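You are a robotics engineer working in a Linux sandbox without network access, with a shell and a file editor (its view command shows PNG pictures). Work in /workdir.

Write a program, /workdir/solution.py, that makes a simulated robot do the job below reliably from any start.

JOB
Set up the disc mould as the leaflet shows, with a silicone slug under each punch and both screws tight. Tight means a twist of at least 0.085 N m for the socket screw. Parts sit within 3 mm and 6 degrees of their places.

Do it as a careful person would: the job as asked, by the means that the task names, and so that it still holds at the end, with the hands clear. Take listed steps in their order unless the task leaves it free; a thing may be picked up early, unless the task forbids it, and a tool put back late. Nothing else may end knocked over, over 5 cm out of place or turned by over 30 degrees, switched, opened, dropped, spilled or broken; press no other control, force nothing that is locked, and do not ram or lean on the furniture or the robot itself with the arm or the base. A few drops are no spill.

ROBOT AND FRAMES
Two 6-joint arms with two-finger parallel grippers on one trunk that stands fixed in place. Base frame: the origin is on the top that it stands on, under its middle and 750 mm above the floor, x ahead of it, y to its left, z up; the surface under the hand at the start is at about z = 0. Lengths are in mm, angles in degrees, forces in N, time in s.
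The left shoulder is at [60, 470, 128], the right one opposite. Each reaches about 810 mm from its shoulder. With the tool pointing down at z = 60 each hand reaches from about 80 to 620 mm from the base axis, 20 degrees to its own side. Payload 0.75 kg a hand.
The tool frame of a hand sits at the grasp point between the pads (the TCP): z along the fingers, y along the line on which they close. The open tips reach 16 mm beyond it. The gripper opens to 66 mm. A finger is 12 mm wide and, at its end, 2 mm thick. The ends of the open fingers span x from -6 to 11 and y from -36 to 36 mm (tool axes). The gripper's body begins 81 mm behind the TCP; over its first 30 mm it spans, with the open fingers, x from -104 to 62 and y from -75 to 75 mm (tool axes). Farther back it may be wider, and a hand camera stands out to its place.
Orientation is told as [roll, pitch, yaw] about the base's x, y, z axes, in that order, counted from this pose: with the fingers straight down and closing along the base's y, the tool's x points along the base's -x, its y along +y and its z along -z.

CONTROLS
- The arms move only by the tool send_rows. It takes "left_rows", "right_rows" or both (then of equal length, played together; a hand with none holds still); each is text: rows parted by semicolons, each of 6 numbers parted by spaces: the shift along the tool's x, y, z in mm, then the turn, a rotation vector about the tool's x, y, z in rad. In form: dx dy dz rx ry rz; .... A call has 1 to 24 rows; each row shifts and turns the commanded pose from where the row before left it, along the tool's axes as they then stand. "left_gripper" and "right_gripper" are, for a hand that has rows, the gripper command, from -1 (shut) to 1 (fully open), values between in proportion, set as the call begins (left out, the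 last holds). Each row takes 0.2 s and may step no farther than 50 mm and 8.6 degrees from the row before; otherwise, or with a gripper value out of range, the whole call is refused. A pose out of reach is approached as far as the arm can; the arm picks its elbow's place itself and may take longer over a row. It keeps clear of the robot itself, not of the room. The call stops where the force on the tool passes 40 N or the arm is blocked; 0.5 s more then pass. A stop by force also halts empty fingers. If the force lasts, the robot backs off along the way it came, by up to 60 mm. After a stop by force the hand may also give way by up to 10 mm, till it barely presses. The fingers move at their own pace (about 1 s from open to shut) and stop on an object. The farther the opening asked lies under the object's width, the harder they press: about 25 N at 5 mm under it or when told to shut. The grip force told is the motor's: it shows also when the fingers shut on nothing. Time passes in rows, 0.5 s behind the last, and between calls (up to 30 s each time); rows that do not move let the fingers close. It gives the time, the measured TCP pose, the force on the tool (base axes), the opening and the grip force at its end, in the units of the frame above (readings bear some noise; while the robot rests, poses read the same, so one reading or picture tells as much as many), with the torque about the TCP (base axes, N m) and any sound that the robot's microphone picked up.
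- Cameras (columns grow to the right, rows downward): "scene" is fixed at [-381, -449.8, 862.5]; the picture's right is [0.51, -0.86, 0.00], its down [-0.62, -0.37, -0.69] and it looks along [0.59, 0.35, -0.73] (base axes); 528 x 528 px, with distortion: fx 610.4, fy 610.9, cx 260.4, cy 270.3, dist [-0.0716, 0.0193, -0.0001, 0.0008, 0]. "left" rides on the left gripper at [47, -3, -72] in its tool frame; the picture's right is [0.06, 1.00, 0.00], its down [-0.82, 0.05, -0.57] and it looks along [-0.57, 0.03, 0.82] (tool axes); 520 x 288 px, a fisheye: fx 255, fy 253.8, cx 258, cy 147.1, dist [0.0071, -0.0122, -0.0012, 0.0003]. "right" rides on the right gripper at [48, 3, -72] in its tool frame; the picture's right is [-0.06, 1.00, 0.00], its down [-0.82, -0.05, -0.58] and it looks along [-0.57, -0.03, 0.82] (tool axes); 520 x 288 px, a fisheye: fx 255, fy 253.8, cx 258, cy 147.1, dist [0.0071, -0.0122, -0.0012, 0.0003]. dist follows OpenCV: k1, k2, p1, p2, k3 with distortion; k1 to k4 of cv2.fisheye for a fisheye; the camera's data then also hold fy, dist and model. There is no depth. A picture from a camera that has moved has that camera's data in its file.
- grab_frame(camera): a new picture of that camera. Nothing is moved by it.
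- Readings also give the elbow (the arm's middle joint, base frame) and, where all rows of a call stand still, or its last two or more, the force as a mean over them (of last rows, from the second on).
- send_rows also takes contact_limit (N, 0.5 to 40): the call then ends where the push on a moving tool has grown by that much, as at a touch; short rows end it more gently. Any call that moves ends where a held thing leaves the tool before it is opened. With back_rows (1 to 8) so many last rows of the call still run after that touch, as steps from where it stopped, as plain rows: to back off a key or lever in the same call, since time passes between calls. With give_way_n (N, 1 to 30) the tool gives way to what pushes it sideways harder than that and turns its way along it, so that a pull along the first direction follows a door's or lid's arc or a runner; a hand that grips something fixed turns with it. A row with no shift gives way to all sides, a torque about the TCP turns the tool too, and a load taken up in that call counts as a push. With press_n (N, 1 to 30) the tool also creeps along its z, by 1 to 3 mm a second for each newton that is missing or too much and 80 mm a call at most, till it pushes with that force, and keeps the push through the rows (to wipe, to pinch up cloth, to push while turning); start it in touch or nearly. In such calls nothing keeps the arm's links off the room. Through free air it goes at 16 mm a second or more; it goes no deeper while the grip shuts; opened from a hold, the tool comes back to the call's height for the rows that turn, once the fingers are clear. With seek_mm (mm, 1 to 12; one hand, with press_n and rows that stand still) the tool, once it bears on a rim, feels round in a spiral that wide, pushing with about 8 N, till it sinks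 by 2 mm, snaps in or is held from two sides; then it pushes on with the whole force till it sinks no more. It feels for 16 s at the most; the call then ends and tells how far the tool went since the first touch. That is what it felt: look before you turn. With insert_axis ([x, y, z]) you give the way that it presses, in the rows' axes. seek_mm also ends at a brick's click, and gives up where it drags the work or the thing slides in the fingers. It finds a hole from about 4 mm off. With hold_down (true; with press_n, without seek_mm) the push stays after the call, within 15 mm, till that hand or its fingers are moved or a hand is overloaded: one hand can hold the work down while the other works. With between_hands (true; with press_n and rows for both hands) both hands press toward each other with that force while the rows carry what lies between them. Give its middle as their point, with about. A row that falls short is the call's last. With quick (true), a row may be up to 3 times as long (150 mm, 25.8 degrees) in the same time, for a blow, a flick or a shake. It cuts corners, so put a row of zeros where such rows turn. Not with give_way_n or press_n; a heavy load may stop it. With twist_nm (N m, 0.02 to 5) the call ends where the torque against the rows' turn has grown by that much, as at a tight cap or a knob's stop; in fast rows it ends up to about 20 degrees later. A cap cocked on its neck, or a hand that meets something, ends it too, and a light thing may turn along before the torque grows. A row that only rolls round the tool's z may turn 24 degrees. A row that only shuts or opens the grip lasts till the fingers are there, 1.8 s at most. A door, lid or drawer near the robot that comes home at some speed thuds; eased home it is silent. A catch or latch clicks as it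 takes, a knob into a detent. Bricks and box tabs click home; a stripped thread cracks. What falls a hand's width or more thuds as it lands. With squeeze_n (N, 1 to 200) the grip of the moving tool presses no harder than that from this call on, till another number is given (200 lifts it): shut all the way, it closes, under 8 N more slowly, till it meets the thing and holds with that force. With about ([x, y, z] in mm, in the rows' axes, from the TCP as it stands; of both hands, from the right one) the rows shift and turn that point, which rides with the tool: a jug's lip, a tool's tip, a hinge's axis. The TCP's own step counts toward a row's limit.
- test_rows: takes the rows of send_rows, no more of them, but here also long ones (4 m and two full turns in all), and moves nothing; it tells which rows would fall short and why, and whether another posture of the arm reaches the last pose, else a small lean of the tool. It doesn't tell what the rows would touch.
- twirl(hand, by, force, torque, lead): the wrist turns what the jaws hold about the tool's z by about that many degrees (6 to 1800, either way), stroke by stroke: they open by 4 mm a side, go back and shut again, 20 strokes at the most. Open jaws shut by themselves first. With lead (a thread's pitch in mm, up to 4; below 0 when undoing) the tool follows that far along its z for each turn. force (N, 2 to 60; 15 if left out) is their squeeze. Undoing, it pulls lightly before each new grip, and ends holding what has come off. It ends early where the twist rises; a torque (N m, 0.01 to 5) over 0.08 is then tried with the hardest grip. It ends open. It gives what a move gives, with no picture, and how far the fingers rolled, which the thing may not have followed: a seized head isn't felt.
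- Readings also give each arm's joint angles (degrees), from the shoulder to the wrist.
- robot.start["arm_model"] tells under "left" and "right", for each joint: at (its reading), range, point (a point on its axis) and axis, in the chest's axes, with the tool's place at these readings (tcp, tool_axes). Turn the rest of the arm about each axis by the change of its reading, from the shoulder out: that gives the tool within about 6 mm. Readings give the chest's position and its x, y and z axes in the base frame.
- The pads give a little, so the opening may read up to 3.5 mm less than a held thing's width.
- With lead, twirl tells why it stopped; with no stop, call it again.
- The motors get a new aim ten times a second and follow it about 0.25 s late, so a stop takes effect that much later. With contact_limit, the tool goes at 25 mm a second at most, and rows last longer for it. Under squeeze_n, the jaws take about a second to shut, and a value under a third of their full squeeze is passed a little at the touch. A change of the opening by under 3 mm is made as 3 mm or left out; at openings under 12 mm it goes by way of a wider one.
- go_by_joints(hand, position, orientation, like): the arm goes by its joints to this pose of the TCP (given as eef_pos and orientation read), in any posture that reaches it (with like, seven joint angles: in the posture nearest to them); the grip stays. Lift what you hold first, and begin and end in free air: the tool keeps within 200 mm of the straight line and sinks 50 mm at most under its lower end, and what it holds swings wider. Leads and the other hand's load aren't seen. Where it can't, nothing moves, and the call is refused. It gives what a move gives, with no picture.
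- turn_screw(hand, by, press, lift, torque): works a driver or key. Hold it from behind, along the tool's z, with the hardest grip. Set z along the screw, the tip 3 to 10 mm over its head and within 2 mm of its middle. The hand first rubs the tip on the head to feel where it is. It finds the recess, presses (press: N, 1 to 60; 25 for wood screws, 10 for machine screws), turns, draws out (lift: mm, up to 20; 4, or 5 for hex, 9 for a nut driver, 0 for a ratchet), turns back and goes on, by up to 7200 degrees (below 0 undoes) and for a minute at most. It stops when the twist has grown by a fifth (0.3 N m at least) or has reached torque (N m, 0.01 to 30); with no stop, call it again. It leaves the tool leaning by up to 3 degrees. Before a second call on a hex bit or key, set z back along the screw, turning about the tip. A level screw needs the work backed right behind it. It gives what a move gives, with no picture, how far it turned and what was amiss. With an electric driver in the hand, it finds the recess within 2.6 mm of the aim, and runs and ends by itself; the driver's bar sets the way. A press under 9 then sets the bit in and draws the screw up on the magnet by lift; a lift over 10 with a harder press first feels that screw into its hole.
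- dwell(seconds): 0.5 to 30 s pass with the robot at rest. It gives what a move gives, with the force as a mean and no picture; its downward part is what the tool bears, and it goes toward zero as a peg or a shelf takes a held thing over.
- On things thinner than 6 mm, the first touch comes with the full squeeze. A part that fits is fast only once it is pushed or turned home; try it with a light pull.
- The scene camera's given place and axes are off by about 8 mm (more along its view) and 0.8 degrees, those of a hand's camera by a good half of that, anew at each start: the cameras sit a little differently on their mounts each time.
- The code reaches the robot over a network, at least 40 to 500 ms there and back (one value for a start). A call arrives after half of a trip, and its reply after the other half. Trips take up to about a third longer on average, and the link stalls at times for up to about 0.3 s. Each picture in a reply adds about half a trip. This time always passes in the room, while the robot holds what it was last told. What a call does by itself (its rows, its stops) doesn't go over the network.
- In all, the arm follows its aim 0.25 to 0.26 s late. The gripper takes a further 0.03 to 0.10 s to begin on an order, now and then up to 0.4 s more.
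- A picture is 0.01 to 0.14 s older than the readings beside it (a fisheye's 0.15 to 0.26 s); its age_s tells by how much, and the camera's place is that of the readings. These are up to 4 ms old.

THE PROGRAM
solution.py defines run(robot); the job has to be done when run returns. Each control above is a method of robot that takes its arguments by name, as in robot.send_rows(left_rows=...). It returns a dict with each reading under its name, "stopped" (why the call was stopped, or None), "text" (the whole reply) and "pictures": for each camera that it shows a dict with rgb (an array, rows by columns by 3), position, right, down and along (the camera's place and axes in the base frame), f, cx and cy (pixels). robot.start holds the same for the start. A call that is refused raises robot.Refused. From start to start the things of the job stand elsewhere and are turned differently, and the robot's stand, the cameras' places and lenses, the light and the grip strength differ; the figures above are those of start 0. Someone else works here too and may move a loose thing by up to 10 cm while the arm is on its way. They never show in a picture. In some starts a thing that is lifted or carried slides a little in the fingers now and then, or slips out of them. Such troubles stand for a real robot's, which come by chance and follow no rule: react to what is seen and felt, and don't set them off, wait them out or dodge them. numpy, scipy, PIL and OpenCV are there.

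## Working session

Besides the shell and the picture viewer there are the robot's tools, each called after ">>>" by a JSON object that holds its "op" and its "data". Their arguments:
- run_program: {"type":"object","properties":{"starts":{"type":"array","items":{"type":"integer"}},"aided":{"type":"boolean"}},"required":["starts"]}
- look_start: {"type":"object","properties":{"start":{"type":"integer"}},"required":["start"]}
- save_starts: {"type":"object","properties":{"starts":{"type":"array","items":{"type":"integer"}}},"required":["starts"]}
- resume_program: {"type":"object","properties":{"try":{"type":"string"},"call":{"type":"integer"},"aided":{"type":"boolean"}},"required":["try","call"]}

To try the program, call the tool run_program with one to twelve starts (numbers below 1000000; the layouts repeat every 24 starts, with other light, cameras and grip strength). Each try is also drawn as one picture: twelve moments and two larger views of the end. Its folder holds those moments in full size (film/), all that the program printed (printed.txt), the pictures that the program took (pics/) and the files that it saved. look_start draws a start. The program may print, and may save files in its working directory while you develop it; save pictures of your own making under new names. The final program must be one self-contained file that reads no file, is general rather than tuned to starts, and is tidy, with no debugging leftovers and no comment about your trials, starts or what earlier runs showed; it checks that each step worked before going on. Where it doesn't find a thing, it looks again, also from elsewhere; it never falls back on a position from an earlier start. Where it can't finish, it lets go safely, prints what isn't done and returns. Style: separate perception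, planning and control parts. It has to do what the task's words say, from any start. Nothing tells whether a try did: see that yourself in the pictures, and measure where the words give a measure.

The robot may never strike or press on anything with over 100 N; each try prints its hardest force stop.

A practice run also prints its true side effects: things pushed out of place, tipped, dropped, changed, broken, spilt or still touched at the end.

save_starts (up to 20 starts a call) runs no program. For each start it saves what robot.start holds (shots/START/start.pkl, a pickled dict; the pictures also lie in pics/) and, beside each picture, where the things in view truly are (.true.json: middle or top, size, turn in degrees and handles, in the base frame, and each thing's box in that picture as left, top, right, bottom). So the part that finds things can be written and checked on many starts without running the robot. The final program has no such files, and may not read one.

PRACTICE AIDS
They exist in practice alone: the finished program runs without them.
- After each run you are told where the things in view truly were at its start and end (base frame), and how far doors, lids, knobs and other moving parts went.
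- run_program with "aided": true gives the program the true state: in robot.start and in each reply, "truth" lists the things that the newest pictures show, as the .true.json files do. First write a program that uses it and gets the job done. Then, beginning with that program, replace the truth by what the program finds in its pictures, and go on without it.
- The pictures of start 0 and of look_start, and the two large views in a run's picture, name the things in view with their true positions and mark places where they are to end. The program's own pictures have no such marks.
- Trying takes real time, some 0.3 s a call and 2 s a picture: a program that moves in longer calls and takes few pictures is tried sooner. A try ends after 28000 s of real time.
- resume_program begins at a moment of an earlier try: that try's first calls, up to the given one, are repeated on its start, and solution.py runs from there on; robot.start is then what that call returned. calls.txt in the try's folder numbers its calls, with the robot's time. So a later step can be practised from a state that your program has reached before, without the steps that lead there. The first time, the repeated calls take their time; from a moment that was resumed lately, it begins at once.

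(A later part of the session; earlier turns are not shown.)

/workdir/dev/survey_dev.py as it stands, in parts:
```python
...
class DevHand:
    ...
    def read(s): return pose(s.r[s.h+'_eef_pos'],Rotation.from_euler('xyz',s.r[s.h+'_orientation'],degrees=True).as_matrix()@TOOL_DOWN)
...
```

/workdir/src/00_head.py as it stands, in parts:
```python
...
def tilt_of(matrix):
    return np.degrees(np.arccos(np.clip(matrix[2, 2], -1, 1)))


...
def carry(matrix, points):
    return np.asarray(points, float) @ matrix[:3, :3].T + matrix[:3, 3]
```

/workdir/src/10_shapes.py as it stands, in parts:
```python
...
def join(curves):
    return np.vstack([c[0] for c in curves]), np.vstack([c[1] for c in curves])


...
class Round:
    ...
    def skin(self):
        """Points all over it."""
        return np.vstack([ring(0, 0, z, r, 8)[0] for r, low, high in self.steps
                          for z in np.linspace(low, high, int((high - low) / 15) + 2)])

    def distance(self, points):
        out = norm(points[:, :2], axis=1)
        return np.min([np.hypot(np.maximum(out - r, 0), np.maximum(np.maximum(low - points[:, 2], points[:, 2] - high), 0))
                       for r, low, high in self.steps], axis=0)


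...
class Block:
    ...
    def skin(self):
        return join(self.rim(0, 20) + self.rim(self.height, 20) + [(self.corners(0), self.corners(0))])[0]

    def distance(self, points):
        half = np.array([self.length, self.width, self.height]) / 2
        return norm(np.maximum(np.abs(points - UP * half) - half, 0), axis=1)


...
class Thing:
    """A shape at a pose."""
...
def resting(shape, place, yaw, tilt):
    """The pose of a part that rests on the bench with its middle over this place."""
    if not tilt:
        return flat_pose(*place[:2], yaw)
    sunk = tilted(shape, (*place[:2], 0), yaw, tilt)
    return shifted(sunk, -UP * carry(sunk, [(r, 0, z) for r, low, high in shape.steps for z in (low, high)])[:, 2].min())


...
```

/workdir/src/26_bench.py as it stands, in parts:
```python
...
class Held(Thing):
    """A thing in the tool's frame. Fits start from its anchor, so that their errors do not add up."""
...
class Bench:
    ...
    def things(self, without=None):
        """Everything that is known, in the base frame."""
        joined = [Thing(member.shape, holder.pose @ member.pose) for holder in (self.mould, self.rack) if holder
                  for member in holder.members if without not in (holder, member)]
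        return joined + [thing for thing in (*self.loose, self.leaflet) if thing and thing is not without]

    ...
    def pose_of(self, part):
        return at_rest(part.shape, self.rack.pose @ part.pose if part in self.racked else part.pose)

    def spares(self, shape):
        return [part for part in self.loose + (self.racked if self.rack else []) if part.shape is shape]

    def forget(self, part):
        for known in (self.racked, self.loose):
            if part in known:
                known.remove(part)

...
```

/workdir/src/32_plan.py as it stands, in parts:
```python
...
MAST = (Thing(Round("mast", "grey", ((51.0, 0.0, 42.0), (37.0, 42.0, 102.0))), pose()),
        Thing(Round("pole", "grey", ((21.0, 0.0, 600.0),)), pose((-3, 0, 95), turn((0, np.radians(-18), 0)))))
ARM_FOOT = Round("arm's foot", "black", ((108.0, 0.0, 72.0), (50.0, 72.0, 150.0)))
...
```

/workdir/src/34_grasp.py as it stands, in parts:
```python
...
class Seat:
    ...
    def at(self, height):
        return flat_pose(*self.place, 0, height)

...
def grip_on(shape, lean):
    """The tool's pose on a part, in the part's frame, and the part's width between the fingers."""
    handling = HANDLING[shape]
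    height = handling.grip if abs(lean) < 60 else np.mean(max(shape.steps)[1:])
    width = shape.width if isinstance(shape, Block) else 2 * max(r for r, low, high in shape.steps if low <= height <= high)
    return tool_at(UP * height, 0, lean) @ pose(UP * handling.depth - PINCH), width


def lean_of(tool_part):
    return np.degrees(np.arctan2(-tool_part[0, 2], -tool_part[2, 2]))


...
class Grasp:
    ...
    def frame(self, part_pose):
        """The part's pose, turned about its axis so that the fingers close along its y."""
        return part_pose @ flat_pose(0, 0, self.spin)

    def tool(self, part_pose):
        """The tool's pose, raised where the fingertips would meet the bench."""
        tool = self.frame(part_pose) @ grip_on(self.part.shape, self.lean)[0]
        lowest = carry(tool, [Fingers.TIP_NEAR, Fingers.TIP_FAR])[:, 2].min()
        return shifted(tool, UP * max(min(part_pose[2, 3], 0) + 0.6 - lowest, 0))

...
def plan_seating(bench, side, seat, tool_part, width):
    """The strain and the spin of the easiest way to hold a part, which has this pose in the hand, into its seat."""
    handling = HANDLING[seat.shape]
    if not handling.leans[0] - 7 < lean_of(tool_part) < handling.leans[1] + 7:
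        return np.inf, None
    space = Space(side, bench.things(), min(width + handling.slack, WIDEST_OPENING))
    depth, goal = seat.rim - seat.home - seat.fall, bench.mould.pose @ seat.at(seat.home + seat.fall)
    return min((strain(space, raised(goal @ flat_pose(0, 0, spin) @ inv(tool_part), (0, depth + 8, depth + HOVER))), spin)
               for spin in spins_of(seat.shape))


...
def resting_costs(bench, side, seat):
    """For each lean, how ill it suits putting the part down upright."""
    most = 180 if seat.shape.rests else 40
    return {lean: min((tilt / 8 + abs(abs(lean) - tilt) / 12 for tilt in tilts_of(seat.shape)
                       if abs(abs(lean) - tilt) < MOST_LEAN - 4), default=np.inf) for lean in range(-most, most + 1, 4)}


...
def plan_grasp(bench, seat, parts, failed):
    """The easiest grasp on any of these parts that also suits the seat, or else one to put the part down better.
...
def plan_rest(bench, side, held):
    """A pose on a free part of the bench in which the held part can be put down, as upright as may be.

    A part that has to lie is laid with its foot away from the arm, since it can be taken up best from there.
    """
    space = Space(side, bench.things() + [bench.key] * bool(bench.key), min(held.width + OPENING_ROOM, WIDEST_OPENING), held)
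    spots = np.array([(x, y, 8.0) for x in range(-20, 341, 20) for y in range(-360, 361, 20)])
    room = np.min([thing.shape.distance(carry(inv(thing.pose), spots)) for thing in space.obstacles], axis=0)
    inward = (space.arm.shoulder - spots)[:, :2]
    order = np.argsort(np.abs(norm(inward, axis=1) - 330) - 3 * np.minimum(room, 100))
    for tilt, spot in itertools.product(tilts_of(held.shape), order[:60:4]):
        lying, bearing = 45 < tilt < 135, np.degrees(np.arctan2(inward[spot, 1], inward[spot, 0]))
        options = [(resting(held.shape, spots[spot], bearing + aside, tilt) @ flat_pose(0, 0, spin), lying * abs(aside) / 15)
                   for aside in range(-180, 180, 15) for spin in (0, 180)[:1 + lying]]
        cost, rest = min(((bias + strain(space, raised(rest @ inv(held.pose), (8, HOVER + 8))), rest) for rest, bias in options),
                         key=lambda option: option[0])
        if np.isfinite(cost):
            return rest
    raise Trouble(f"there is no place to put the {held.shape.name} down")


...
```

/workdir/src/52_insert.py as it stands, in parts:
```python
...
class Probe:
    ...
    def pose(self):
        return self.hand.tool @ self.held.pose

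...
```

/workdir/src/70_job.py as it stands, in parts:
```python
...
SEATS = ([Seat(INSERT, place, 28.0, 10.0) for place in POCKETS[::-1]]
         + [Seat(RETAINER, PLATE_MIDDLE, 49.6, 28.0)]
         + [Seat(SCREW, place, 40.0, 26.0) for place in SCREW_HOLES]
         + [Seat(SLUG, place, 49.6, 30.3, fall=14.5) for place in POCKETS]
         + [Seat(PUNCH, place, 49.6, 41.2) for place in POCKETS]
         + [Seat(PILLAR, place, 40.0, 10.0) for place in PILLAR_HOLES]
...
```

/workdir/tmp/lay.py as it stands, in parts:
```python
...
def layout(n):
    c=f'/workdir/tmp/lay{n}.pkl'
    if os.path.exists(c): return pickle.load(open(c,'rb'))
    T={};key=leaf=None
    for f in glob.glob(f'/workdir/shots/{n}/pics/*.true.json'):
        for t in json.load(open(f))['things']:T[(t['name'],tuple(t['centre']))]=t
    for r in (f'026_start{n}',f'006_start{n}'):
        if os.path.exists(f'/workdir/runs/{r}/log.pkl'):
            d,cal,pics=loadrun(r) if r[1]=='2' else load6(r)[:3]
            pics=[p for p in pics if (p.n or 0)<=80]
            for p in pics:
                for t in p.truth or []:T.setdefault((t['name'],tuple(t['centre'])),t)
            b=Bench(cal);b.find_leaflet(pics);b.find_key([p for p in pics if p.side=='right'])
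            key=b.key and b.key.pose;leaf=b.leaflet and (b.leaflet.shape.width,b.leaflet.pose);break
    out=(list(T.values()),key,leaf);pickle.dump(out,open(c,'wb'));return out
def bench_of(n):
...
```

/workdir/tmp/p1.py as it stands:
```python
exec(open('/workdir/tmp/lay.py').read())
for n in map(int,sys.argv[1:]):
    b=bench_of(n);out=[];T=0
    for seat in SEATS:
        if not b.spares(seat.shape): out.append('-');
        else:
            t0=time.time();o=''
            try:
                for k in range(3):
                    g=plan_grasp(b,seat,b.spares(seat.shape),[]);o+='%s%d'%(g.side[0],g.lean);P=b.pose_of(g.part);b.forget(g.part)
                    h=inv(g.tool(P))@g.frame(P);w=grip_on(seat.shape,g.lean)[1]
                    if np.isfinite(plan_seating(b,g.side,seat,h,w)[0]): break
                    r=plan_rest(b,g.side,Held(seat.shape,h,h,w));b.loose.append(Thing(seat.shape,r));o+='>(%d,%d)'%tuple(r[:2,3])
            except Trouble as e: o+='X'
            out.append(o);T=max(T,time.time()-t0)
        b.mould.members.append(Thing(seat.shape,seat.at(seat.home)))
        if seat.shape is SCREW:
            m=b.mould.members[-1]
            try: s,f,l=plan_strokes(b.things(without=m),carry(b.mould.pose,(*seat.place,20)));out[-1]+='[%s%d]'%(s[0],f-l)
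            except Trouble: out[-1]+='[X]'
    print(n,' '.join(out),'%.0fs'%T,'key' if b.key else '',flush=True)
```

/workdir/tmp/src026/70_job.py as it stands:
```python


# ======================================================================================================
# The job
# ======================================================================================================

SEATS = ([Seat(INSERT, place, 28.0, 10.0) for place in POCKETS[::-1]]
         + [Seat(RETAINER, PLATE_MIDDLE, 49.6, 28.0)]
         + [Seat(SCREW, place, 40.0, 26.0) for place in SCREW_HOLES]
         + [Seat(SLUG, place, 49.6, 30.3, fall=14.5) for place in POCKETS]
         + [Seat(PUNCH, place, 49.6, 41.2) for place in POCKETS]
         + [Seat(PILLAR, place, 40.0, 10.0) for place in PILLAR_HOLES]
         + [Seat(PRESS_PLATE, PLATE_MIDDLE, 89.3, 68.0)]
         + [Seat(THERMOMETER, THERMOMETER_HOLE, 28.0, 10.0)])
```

```bash
cd /workdir && sed -i 's/(p.n or 0)<=80/(getattr(p,"n",0) or 0)<=80/; s/for t in p.truth or \[\]/for t in getattr(p,"truth",0) or []/' tmp/lay.py && python - <<'E'
s=open('src/34_grasp.py').read()
s=s.replace('most = 180 if seat.shape.rests else 40','most = 176 if seat.shape.rests else 40').replace('range(-most, most + 1, 4)','range(-most, most + 1, 8)')
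s=s.replace('handling.leans[0] - 7 < lean_of(tool_part) < handling.leans[1] + 7','handling.leans[0] - 6 < lean_of(tool_part) < handling.leans[1] + 6').replace('range(-20, 341, 20)','range(40, 341, 20)')
open('src/34_grasp.py','w').write(s)
E
(python tmp/p1.py 0 1 2 3 4 5 6 7 8 9 10 11 > tmp/o1.txt 2>&1 & python tmp/p1.py 12 13 14 15 16 17 18 19 20 21 22 23 > tmp/o2.txt 2>&1; wait); cat tmp/o1.txt tmp/o2.txt
```

```text
0 l0 l0 - l0 r0[l240] r0[r240] r0 r-8 r-16>(180,-160)r0 r0 r-16 r-24 r-8 r-8 l0 r16 1s key
1 l0 l8 l-16 l0 r0[l240] r0[r240] r0 r0 r-16>(340,-300)r0 r0 r-8 r-32 r-8 r-16 l0 r16 1s key
2 l0 l0 l0 l0 r0[r210] r0[r240] r0 r-8 r-16>(40,-140)r0 r-8 r-16 r-32 r0 r0 l0 r16 1s key
3 l0 l0 l0 l0 r0[l240] r0[r240] r0 r0 r-8 r0 r-8 r-24 r0 r0 l0 r16 1s key
4 l0 l0 l0 l0 r0[l240] r0[r240] r-8 r-8 r-8 r0 r-24 r-32 r0 r0 l0 r16 1s key
5 l8 l0 l0 l0 r0[l240] r0[r240] r0 r0 r-8 r0 r-24 r-32 r0 r0 l0 r16 2s key
6 l0 l0 l0 l0 r0[r220] r0[r240] r-24>(240,-200)r0 r-24>(240,-200)r0 r0 r0 r0 r0 r0 r0 l0 r16 3s key
7 l8 l0 l0 l0 r0[r240] r0[r240] r0 r0 r-16>(220,-160)r0 r0 r-16 r-32 r0 r0 l0 r8 1s key
8 l0 l0 l-8 l0 r8[l240] r0[r240] r0 r0 r0 r0 r0 r-16 r8 r0 l0 r16 1s key
9 l0 l0 l0 l0 r0[l240] r0[r240] r0 r0 r-24>(260,-140)r0 r0 r-16 r-24 r0 r0 l0 r16 1s key
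10 l0 l0 l0 l0 r0[l240] r0[r240] r0 r-8 r-8 r0 r0 r-16 r0 r0 l0 r16 1s key
11 l8 l0 l0 l0 r0[l240] r0[r240] r0 r0 r-24>(120,-260)r-16>(120,-260)r-16>(120,-260) r0 r0 r0 r0 r0 l0 r16 3s key
12 l0 l0 l-8 l0 r0[l240] r0[r240] r0 r0 r-16>(260,-360)r0 r0 r0 r-8 r0 r0 l0 r16 1s key
13 l0 l0 l-8 l0 r0[l240] r0[r240] r0 r0 r0 r0 r-16 r-24 r0 r0 l0 r16 1s 
14 l0 l0 l0 l0 r0[l240] r0[r240] r0 r-24>(100,-160)r0 - r0 r0 r-8 r0 r0 l0 r16 1s 
15 l0 l0 l0 l0 r0[r220] r0[r240] r0 r-8 r-24>(340,-280)r0 r0 r-8 r-32 r0 r-8 l0 r16 1s key
16 l0 l0 - l0 r0[l240] r0[r240] r0 r0 r0 r0 r0 r-24 r8 r0 l0 r16 1s 
17 l0 l0 l0 l0 r0[l240] r0[r240] r0 r-8 r-24>(40,-140)r0 r0 r-16 r-16 r0 r0 l0 r16 1s 
18 l0 l0 l0 l0 r0[l240] r0[r240] r0 r0 r-16>(340,-300)r0 r-8 r0 r-32 r0 r-8 l0 r16 1s 
19 l0 l0 l0 l0 r0[l240] r0[r240] r0 r0 r-24>(40,-140)r0 r0 r-24 r-32 r0 r0 l0 r16 2s key
20 l0 l0 l8 l0 r0[l240] r0[r240] r0 r-8 r-32>(40,-140)r0 r0 r-24 - r0 r0 l0 r16 1s 
21 l0 l0 l8 l0 r0[l240] r0[r240] r0 r0 r-8 r0 r0 r8 r8 r0 l0 r16 1s 
22 l0 l0 l0 l0 r0[l240] r0[r240] r0 r0 r-16>(220,-180)r0 r0 r-8 r-24 r0 r0 l0 r16 1s key
23 l0 l0 l0 l0 r0[l240] r0[r240] r0 r-8 r-24>(40,-140)r0 r0 r-16 r-24 r0 r0 l0 r16 1s 
```

```bash
cd /workdir && python - <<'E'
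s=open('src/34_grasp.py').read()
s=s.replace("order = np.argsort(np.abs(norm(inward, axis=1) - 330) - 3 * np.minimum(room, 100))","""order = np.argsort(3 * np.maximum(np.abs(norm(inward, axis=1) - 345) - 35, 0) + 0.1 * norm(spots - bench.mould.place, axis=1)
                       - 3 * np.minimum(room, held.shape.height / 2 + 50 + 50 * isinstance(held.shape, Block)))""")
open('src/34_grasp.py','w').write(s)
E
cat > tmp/p2.py <<'E'
# fallen parts at random places: can they be brought to the seat?
exec(open('/workdir/tmp/lay.py').read())
rng=np.random.default_rng(int(sys.argv[1]))
for si in map(int,sys.argv[2:]):
  seat=SEATS[si];shape=seat.shape
  for tilt in shape.rests or (0,):
    out=[];T=0
    for trial in range(14):
        n=rng.integers(1,13);b=bench_of(n)
        for s in SEATS[:si]:
            if b.spares(s.shape): b.forget(b.spares(s.shape)[0])
            b.mould.members.append(Thing(s.shape,s.at(s.home)))
        home=b.pose_of(b.spares(shape)[0])[:3,3];b.forget(b.spares(shape)[0])
        while True:
            p=home+(b.mould.place-home)*rng.uniform(0,.6)+rng.normal(0,35,3);t=Thing(shape,resting(shape,p,rng.uniform(0,360),tilt))
            sk=carry(t.pose,shape.skin())
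            if min(o.shape.distance(carry(inv(o.pose),sk)).min() for o in b.things()+list(MAST)+[Thing(ARM_FOOT,pose((60,y,0))) for y in(-470,470)])>3: break
        b.loose.append(t);o='';t0=time.time()
        try:
            for k in range(4):
                g=plan_grasp(b,seat,[t],[]);o+='%s%d'%(g.side[0],g.lean);P=b.pose_of(g.part);b.forget(g.part)
                h=inv(g.tool(P))@g.frame(P);w=grip_on(seat.shape,g.lean)[1]
                if np.isfinite(plan_seating(b,g.side,seat,h,w)[0]): break
                r=plan_rest(b,g.side,Held(seat.shape,h,h,w));t=Thing(seat.shape,r);b.loose.append(t);o+='>%d'%round(tilt_of(r))
            else: o+='LOOP'
        except Trouble as e: o+='X'+str(e)[:8]
        out.append(o);T=max(T,time.time()-t0)
    print(shape.name,tilt,' '.join(out),'%.0fs'%T,flush=True)
E
python tmp/p1.py 0 1 2 6 7 9 11 12 15 18 19 22 | grep -o "^[0-9]* \|r-[0-9]*>[^ ]*" | tr '\n' ' '; (python tmp/p2.py 1 1 3 4 5 7 > tmp/o1.txt 2>&1 & python tmp/p2.py 2 10 12 13 14 15 > tmp/o2.txt 2>&1; wait); cat tmp/o1.txt tmp/o2.txt
```

```text
0  r-16>(140,-100)r0 1  r-16>(320,-200)r0 2  r-16>(40,-100)r0 6  r-24>(240,-180)r0 r-24>(240,-180)r0 7  r-16>(200,-160)r0 9  r-24>(240,-140)r0 11  r-24>(40,-100)r0 12  r-16>(200,-140)r0 15  r-24>(320,-240)r0 18  r-16>(100,-120)r0 19  r-24>(80,-100)r0 22  r-16>(220,-140)r0 insert 90 l88>90l-80>90l-88>90l-88>90LOOP l48>0l0 l-96>90l-88>90l-88>90l-88>90LOOP l-88>90l-88>90l-88>90l-88>90LOOP l-88>90l-88>90l-88>90l-88>90LOOP l-48>0l0 l-80>90l-88>90l-88>90l-88>90LOOP l-88>90l-88>90l-88>90l-88>90LOOP l-88>90l-88>90l-88>90l-88>90LOOP l-80>90l-88>90l-88>90l-88>90LOOP l104>90l-96>90l-88>90l-88>90LOOP l-88>90l-88>90l-88>90l-88>90LOOP l88>90l-88>90l-88>90l-88>90LOOP l-88>90l-88>90l-88>90l-88>90LOOP 3s
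insert 180 l136>90l-88>90l-88>90l-88>90LOOP l136>90l-88>90l-88>90l-88>90LOOP l136>90l-88>90l-88>90l-88>90LOOP l136>90l-88>90l-88>90l-88>90LOOP l-128>90l48>0l0 l-136>90l-48>0l0 l136>90l-88>90l-88>90l-88>90LOOP l136>90l-88>90l-88>90l-88>90LOOP l136>90l48>0l0 l136>90l48>0l0 l136>90l48>0l0 l136>90l-88>90l-88>90l-88>90LOOP l136>90l48>0l0 l136>90l-88>90l-88>90l-88>90LOOP 4s
retainer plate 0 l-24 l0 l0 l0 l0 l0 l0 l0 l0 l0 l0 l0 l0 l0 0s
screw 83 r80>83r-80>83r-80>83r-80>83LOOP r-64>83r-80>83r-80>83r-80>83LOOP r-80>83r-80>83r-80>83r-80>83LOOP r-80>83r-80>83r-80>83r-80>83LOOP r-80>83r-80>83r-80>83r-80>83LOOP r-48 Xno grasp r-88>83r-80>83r-80>83r-80>83LOOP r-48 r-48 Xno grasp r-32 l-32 Xno grasp 5s
screw 180 r-128>83r-80>83r-80>83r-80>83LOOP r176>180r-128>83r-48 r176>180r-176>180r-176>180r-176>180LOOP r-176>180r-128>83r-80>83r-80>83LOOP r-152>180r-128>83r-48 r-176>180r-176>180r-176>180r-176>180LOOP Xno grasp r-176>180r-128>83r-48 r160>180r-128>83r-48 r-168>180r-128>83r-48 r-128>83r80>83r-48 r-176>180r-176>180r-176>180r-176>180LOOP r176>180r-128>83r-48 r-128>83r-80>83r-80>83r-80>83LOOP 7s
screw 83 r-40 Xno grasp r80>83r-72>83r-80>83r-80>83LOOP r-48 Xno grasp r-48 r120>83r-104>83r-104>83r-104>83LOOP Xno grasp r-80>83r-80>83r-80>83r-80>83LOOP r96>83r-80>83r-80>83r-80>83LOOP r-72>83r-80>83r-80>83r-80>83LOOP r88>83r-80>83r-80>83r-80>83LOOP l120>83l-32 r-48 4s
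screw 180 r-176>180r-128>83r-80>83r-80>83LOOP r-128>83r-80>83r-80>83r-80>83LOOP r176>180r-176>180r-176>180r-176>180LOOP r-176>180r-176>180r-176>180r-176>180LOOP r-176>180r-176>180r-176>180r-176>180LOOP Xno grasp r-128>83r-48 r-176>180r-176>180r-176>180r-176>180LOOP r168>180r-176>180r-176>180r-176>180LOOP r168>180r-128>83r-48 r176>180r-176>180r-176>180r-176>180LOOP r-128>83r80>83r-48 r168>180r-176>180r-176>180r-176>180LOOP r-152>180r-128>83r-48 7s
slug 90 r80>90r-88>90r-88>90r-88>90LOOP Xno grasp r128>90r-104>90r-112>90r-112>90LOOP r112>90r-88>90r-88>90r-88>90LOOP r-96>90r-88>90r-88>90r-88>90LOOP r48>0r0 r-96>90r-88>90r-88>90r-88>90LOOP r88>90r-88>90r-88>90r-88>90LOOP r-104>90r-88>90r-88>90r-88>90LOOP r88>90r-88>90r-88>90r-88>90LOOP r-120>90r-88>90r-88>90r-88>90LOOP r-96>90r-88>90r-88>90r-88>90LOOP r-88>90r-88>90r-88>90r-88>90LOOP Xno grasp 2s
punch 76 r-88>76r-80>76r-80>76r-80>76LOOP r-88>76r-80>76r-80>76r-80>76LOOP r-24 r-24 r-80>76r-80>76r-80>76r-80>76LOOP r-32 r-48>0r0 r-88>76r-80>76r-80>76r-80>76LOOP r-48>0r0 r-24 r-48>0r0 r80>76r-72>76r-64>76r-64>76LOOP r-80>76r-80>76r-80>76r-80>76LOOP r80>76r-80>76r-72>76r-72>76LOOP 4s
punch 180 r176>180r-176>180r-176>180r-176>180LOOP r152>180r-176>180r-176>180r-176>180LOOP r-176>180r-176>180r-176>180r-176>180LOOP r176>180r-176>180r-176>180r-176>180LOOP r-176>180r-176>180r-176>180r-176>180LOOP r-176>180r-176>180r-176>180r-176>180LOOP r176>180r-176>180r-176>180r-176>180LOOP r176>180r-176>180r-176>180r-176>180LOOP r-176>180r-176>180r-176>180r-176>180LOOP r-176>180r-176>180r-176>180r-176>180LOOP r176>180r-176>180r-176>180r-176>180LOOP r-176>180r-176>180r-176>180r-176>180LOOP r176>180r-176>180r-176>180r-176>180LOOP r-176>180r-176>180r-176>180r-176>180LOOP 7s
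pillar 90 r88>90r-88>90r-88>90r-88>90LOOP r-40 r-88>90r-88>90r-88>90r-88>90LOOP r-48 r-72>90r-88>90r-88>90r-88>90LOOP r-48 r-80>90r-88>90r-88>90r-88>90LOOP Xno grasp r88>90r-88>90r-88>90r-88>90LOOP r112>90r-48 r-88>90r-88>90r-88>90r-88>90LOOP r-48 r-48 r-48 4s
pillar 90 r-48 r-48 r88>90r-88>90r-88>90r-88>90LOOP r88>90r-88>90r-88>90r-88>90LOOP r96>90r-88>90r-88>90r-88>90LOOP r88>90r-88>90r-88>90r-88>90LOOP Xno grasp r-48 r-40 r-96>90r-88>90r-88>90r-88>90LOOP r88>90r-88>90r-88>90r-88>90LOOP r88>90r-88>90r-88>90r-88>90LOOP r-88>90r-88>90r-88>90r-88>90LOOP r-40 3s
press plate 0 l0 l0 l0 l0 l0 l0 l24 l-8 l0 l0 l0 l0 l-8 l0 0s
thermometer 73 r-40 r32 r80>73r-72>73r-72>73r-72>73LOOP r72>73r-72>73r-72>73r-72>73LOOP r-24 r-72>73r-48 r56>73r-48 r-24 r72>73r-64>73r-72>73r-72>73LOOP r-40 r-48 r-32 r-48 r72>73r-72>73r-72>73r-72>73LOOP 3s
thermometer 90 Xno grasp r80>73r-72>73r-72>73r-72>73LOOP r-48 r-88>73r-24 r96>73r-72>73r-72>73r-72>73LOOP Xno grasp r-48 Xno grasp Xno grasp r88>73r-72>73r-72>73r-72>73LOOP r-96>73r-24 r-96>73r-48 r-40 r-40 4s
thermometer 180 r-128>90r-80>73r-72>73r-72>73LOOP r176>180r-136>90r-40 r-128>90r-40 r-136>90r-80>73r-72>73r-72>73LOOP r-128>90r80>73r-72>73r-72>73LOOP r-176>180r-136>90r80>73r-72>73LOOP r-136>90r80>73r-48 r-176>180r-176>180r-176>180r-176>180LOOP r-176>180r-136>90r80>73r-72>73LOOP r-176>180r-136>90r80>73r-72>73LOOP r-136>90r80>73r-48 r-128>90r80>73r-48 r-136>90r80>73r-72>73r-72>73LOOP r-128>90r-40 6s
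```

```bash
cd /workdir && ls && ls src dev tmp | head -150 && wc -l src/* && cat build.sh
```

```text
__pycache__
build.sh
dev
pics
runs
shots
solution.py
src
start0
tmp
dev:
base0.py
base1.py
base2.py
bol.py
common.py
cover.py
cstat.py
devlib.py
e1.py
e10.py
e11.py
e12.py
e13.py
e14.py
e15.py
e2.py
e20.py
e3.py
e4.py
e4lib.py
e5.py
e6.py
e7.py
e8.py
e9.py
fing.py
kin.py
lagview.py
meas.py
off.py
r1.py
r2.py
survey_dev.py
t1.py
t2.py
util.py
vis0.py

src:
00_head.py
10_shapes.py
20_picture.py
22_calib.py
24_find.py
26_bench.py
30_kin.py
32_plan.py
34_grasp.py
50_hand.py
52_insert.py
60_fitter.py
70_job.py
90_run.py

tmp:
S.pkl
a.png
b.png
b1.py
bolobs.pkl
cal_006_start0.pkl
cal_006_start10.pkl
cal_006_start12.pkl
cal_006_start15.pkl
cal_006_start19.pkl
cal_006_start2.pkl
cal_006_start22.pkl
cal_006_start6.pkl
ck.py
ck2.py
ck3.py
cstat.pkl
e.py
f1.py
f2.py
ff.py
fing.pkl
h1.py
h2.py
h3.py
h4.py
h5.py
h6.py
k1.py
lag.py
lay.py
lay0.pkl
lay1.pkl
lay10.pkl
lay11.pkl
lay12.pkl
lay13.pkl
lay14.pkl
lay15.pkl
lay16.pkl
lay17.pkl
lay18.pkl
lay19.pkl
lay2.pkl
lay20.pkl
lay21.pkl
lay22.pkl
lay23.pkl
lay3.pkl
lay4.pkl
lay5.pkl
lay6.pkl
lay7.pkl
lay8.pkl
lay9.pkl
m1.py
mont.py
mv.py
o1.txt
o2.txt
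p1.py
p2.py
pp.py
s1.py
s2.py
s3.py
sc.py
sl.py
src026
st.py
tr.py
tr2.py
v.png
v1.py
v2.py
v3.py
w.png
    98 src/00_head.py
   285 src/10_shapes.py
   160 src/20_picture.py
   115 src/22_calib.py
   167 src/24_find.py
   290 src/26_bench.py
    90 src/30_kin.py
    96 src/32_plan.py
   248 src/34_grasp.py
   176 src/50_hand.py
   146 src/52_insert.py
   404 src/60_fitter.py
   139 src/70_job.py
    13 src/90_run.py
  2427 total
#!/bin/bash
# usage: build.sh [dev script]  -> solution.py
cd /workdir
if [ -n "$1" ]; then cat src/[0-8]*.py dev/devlib.py "$1" > solution.py; else cat src/*.py | grep -v '#DEV$' > solution.py; fi
python -m py_compile solution.py && wc -l solution.py
```

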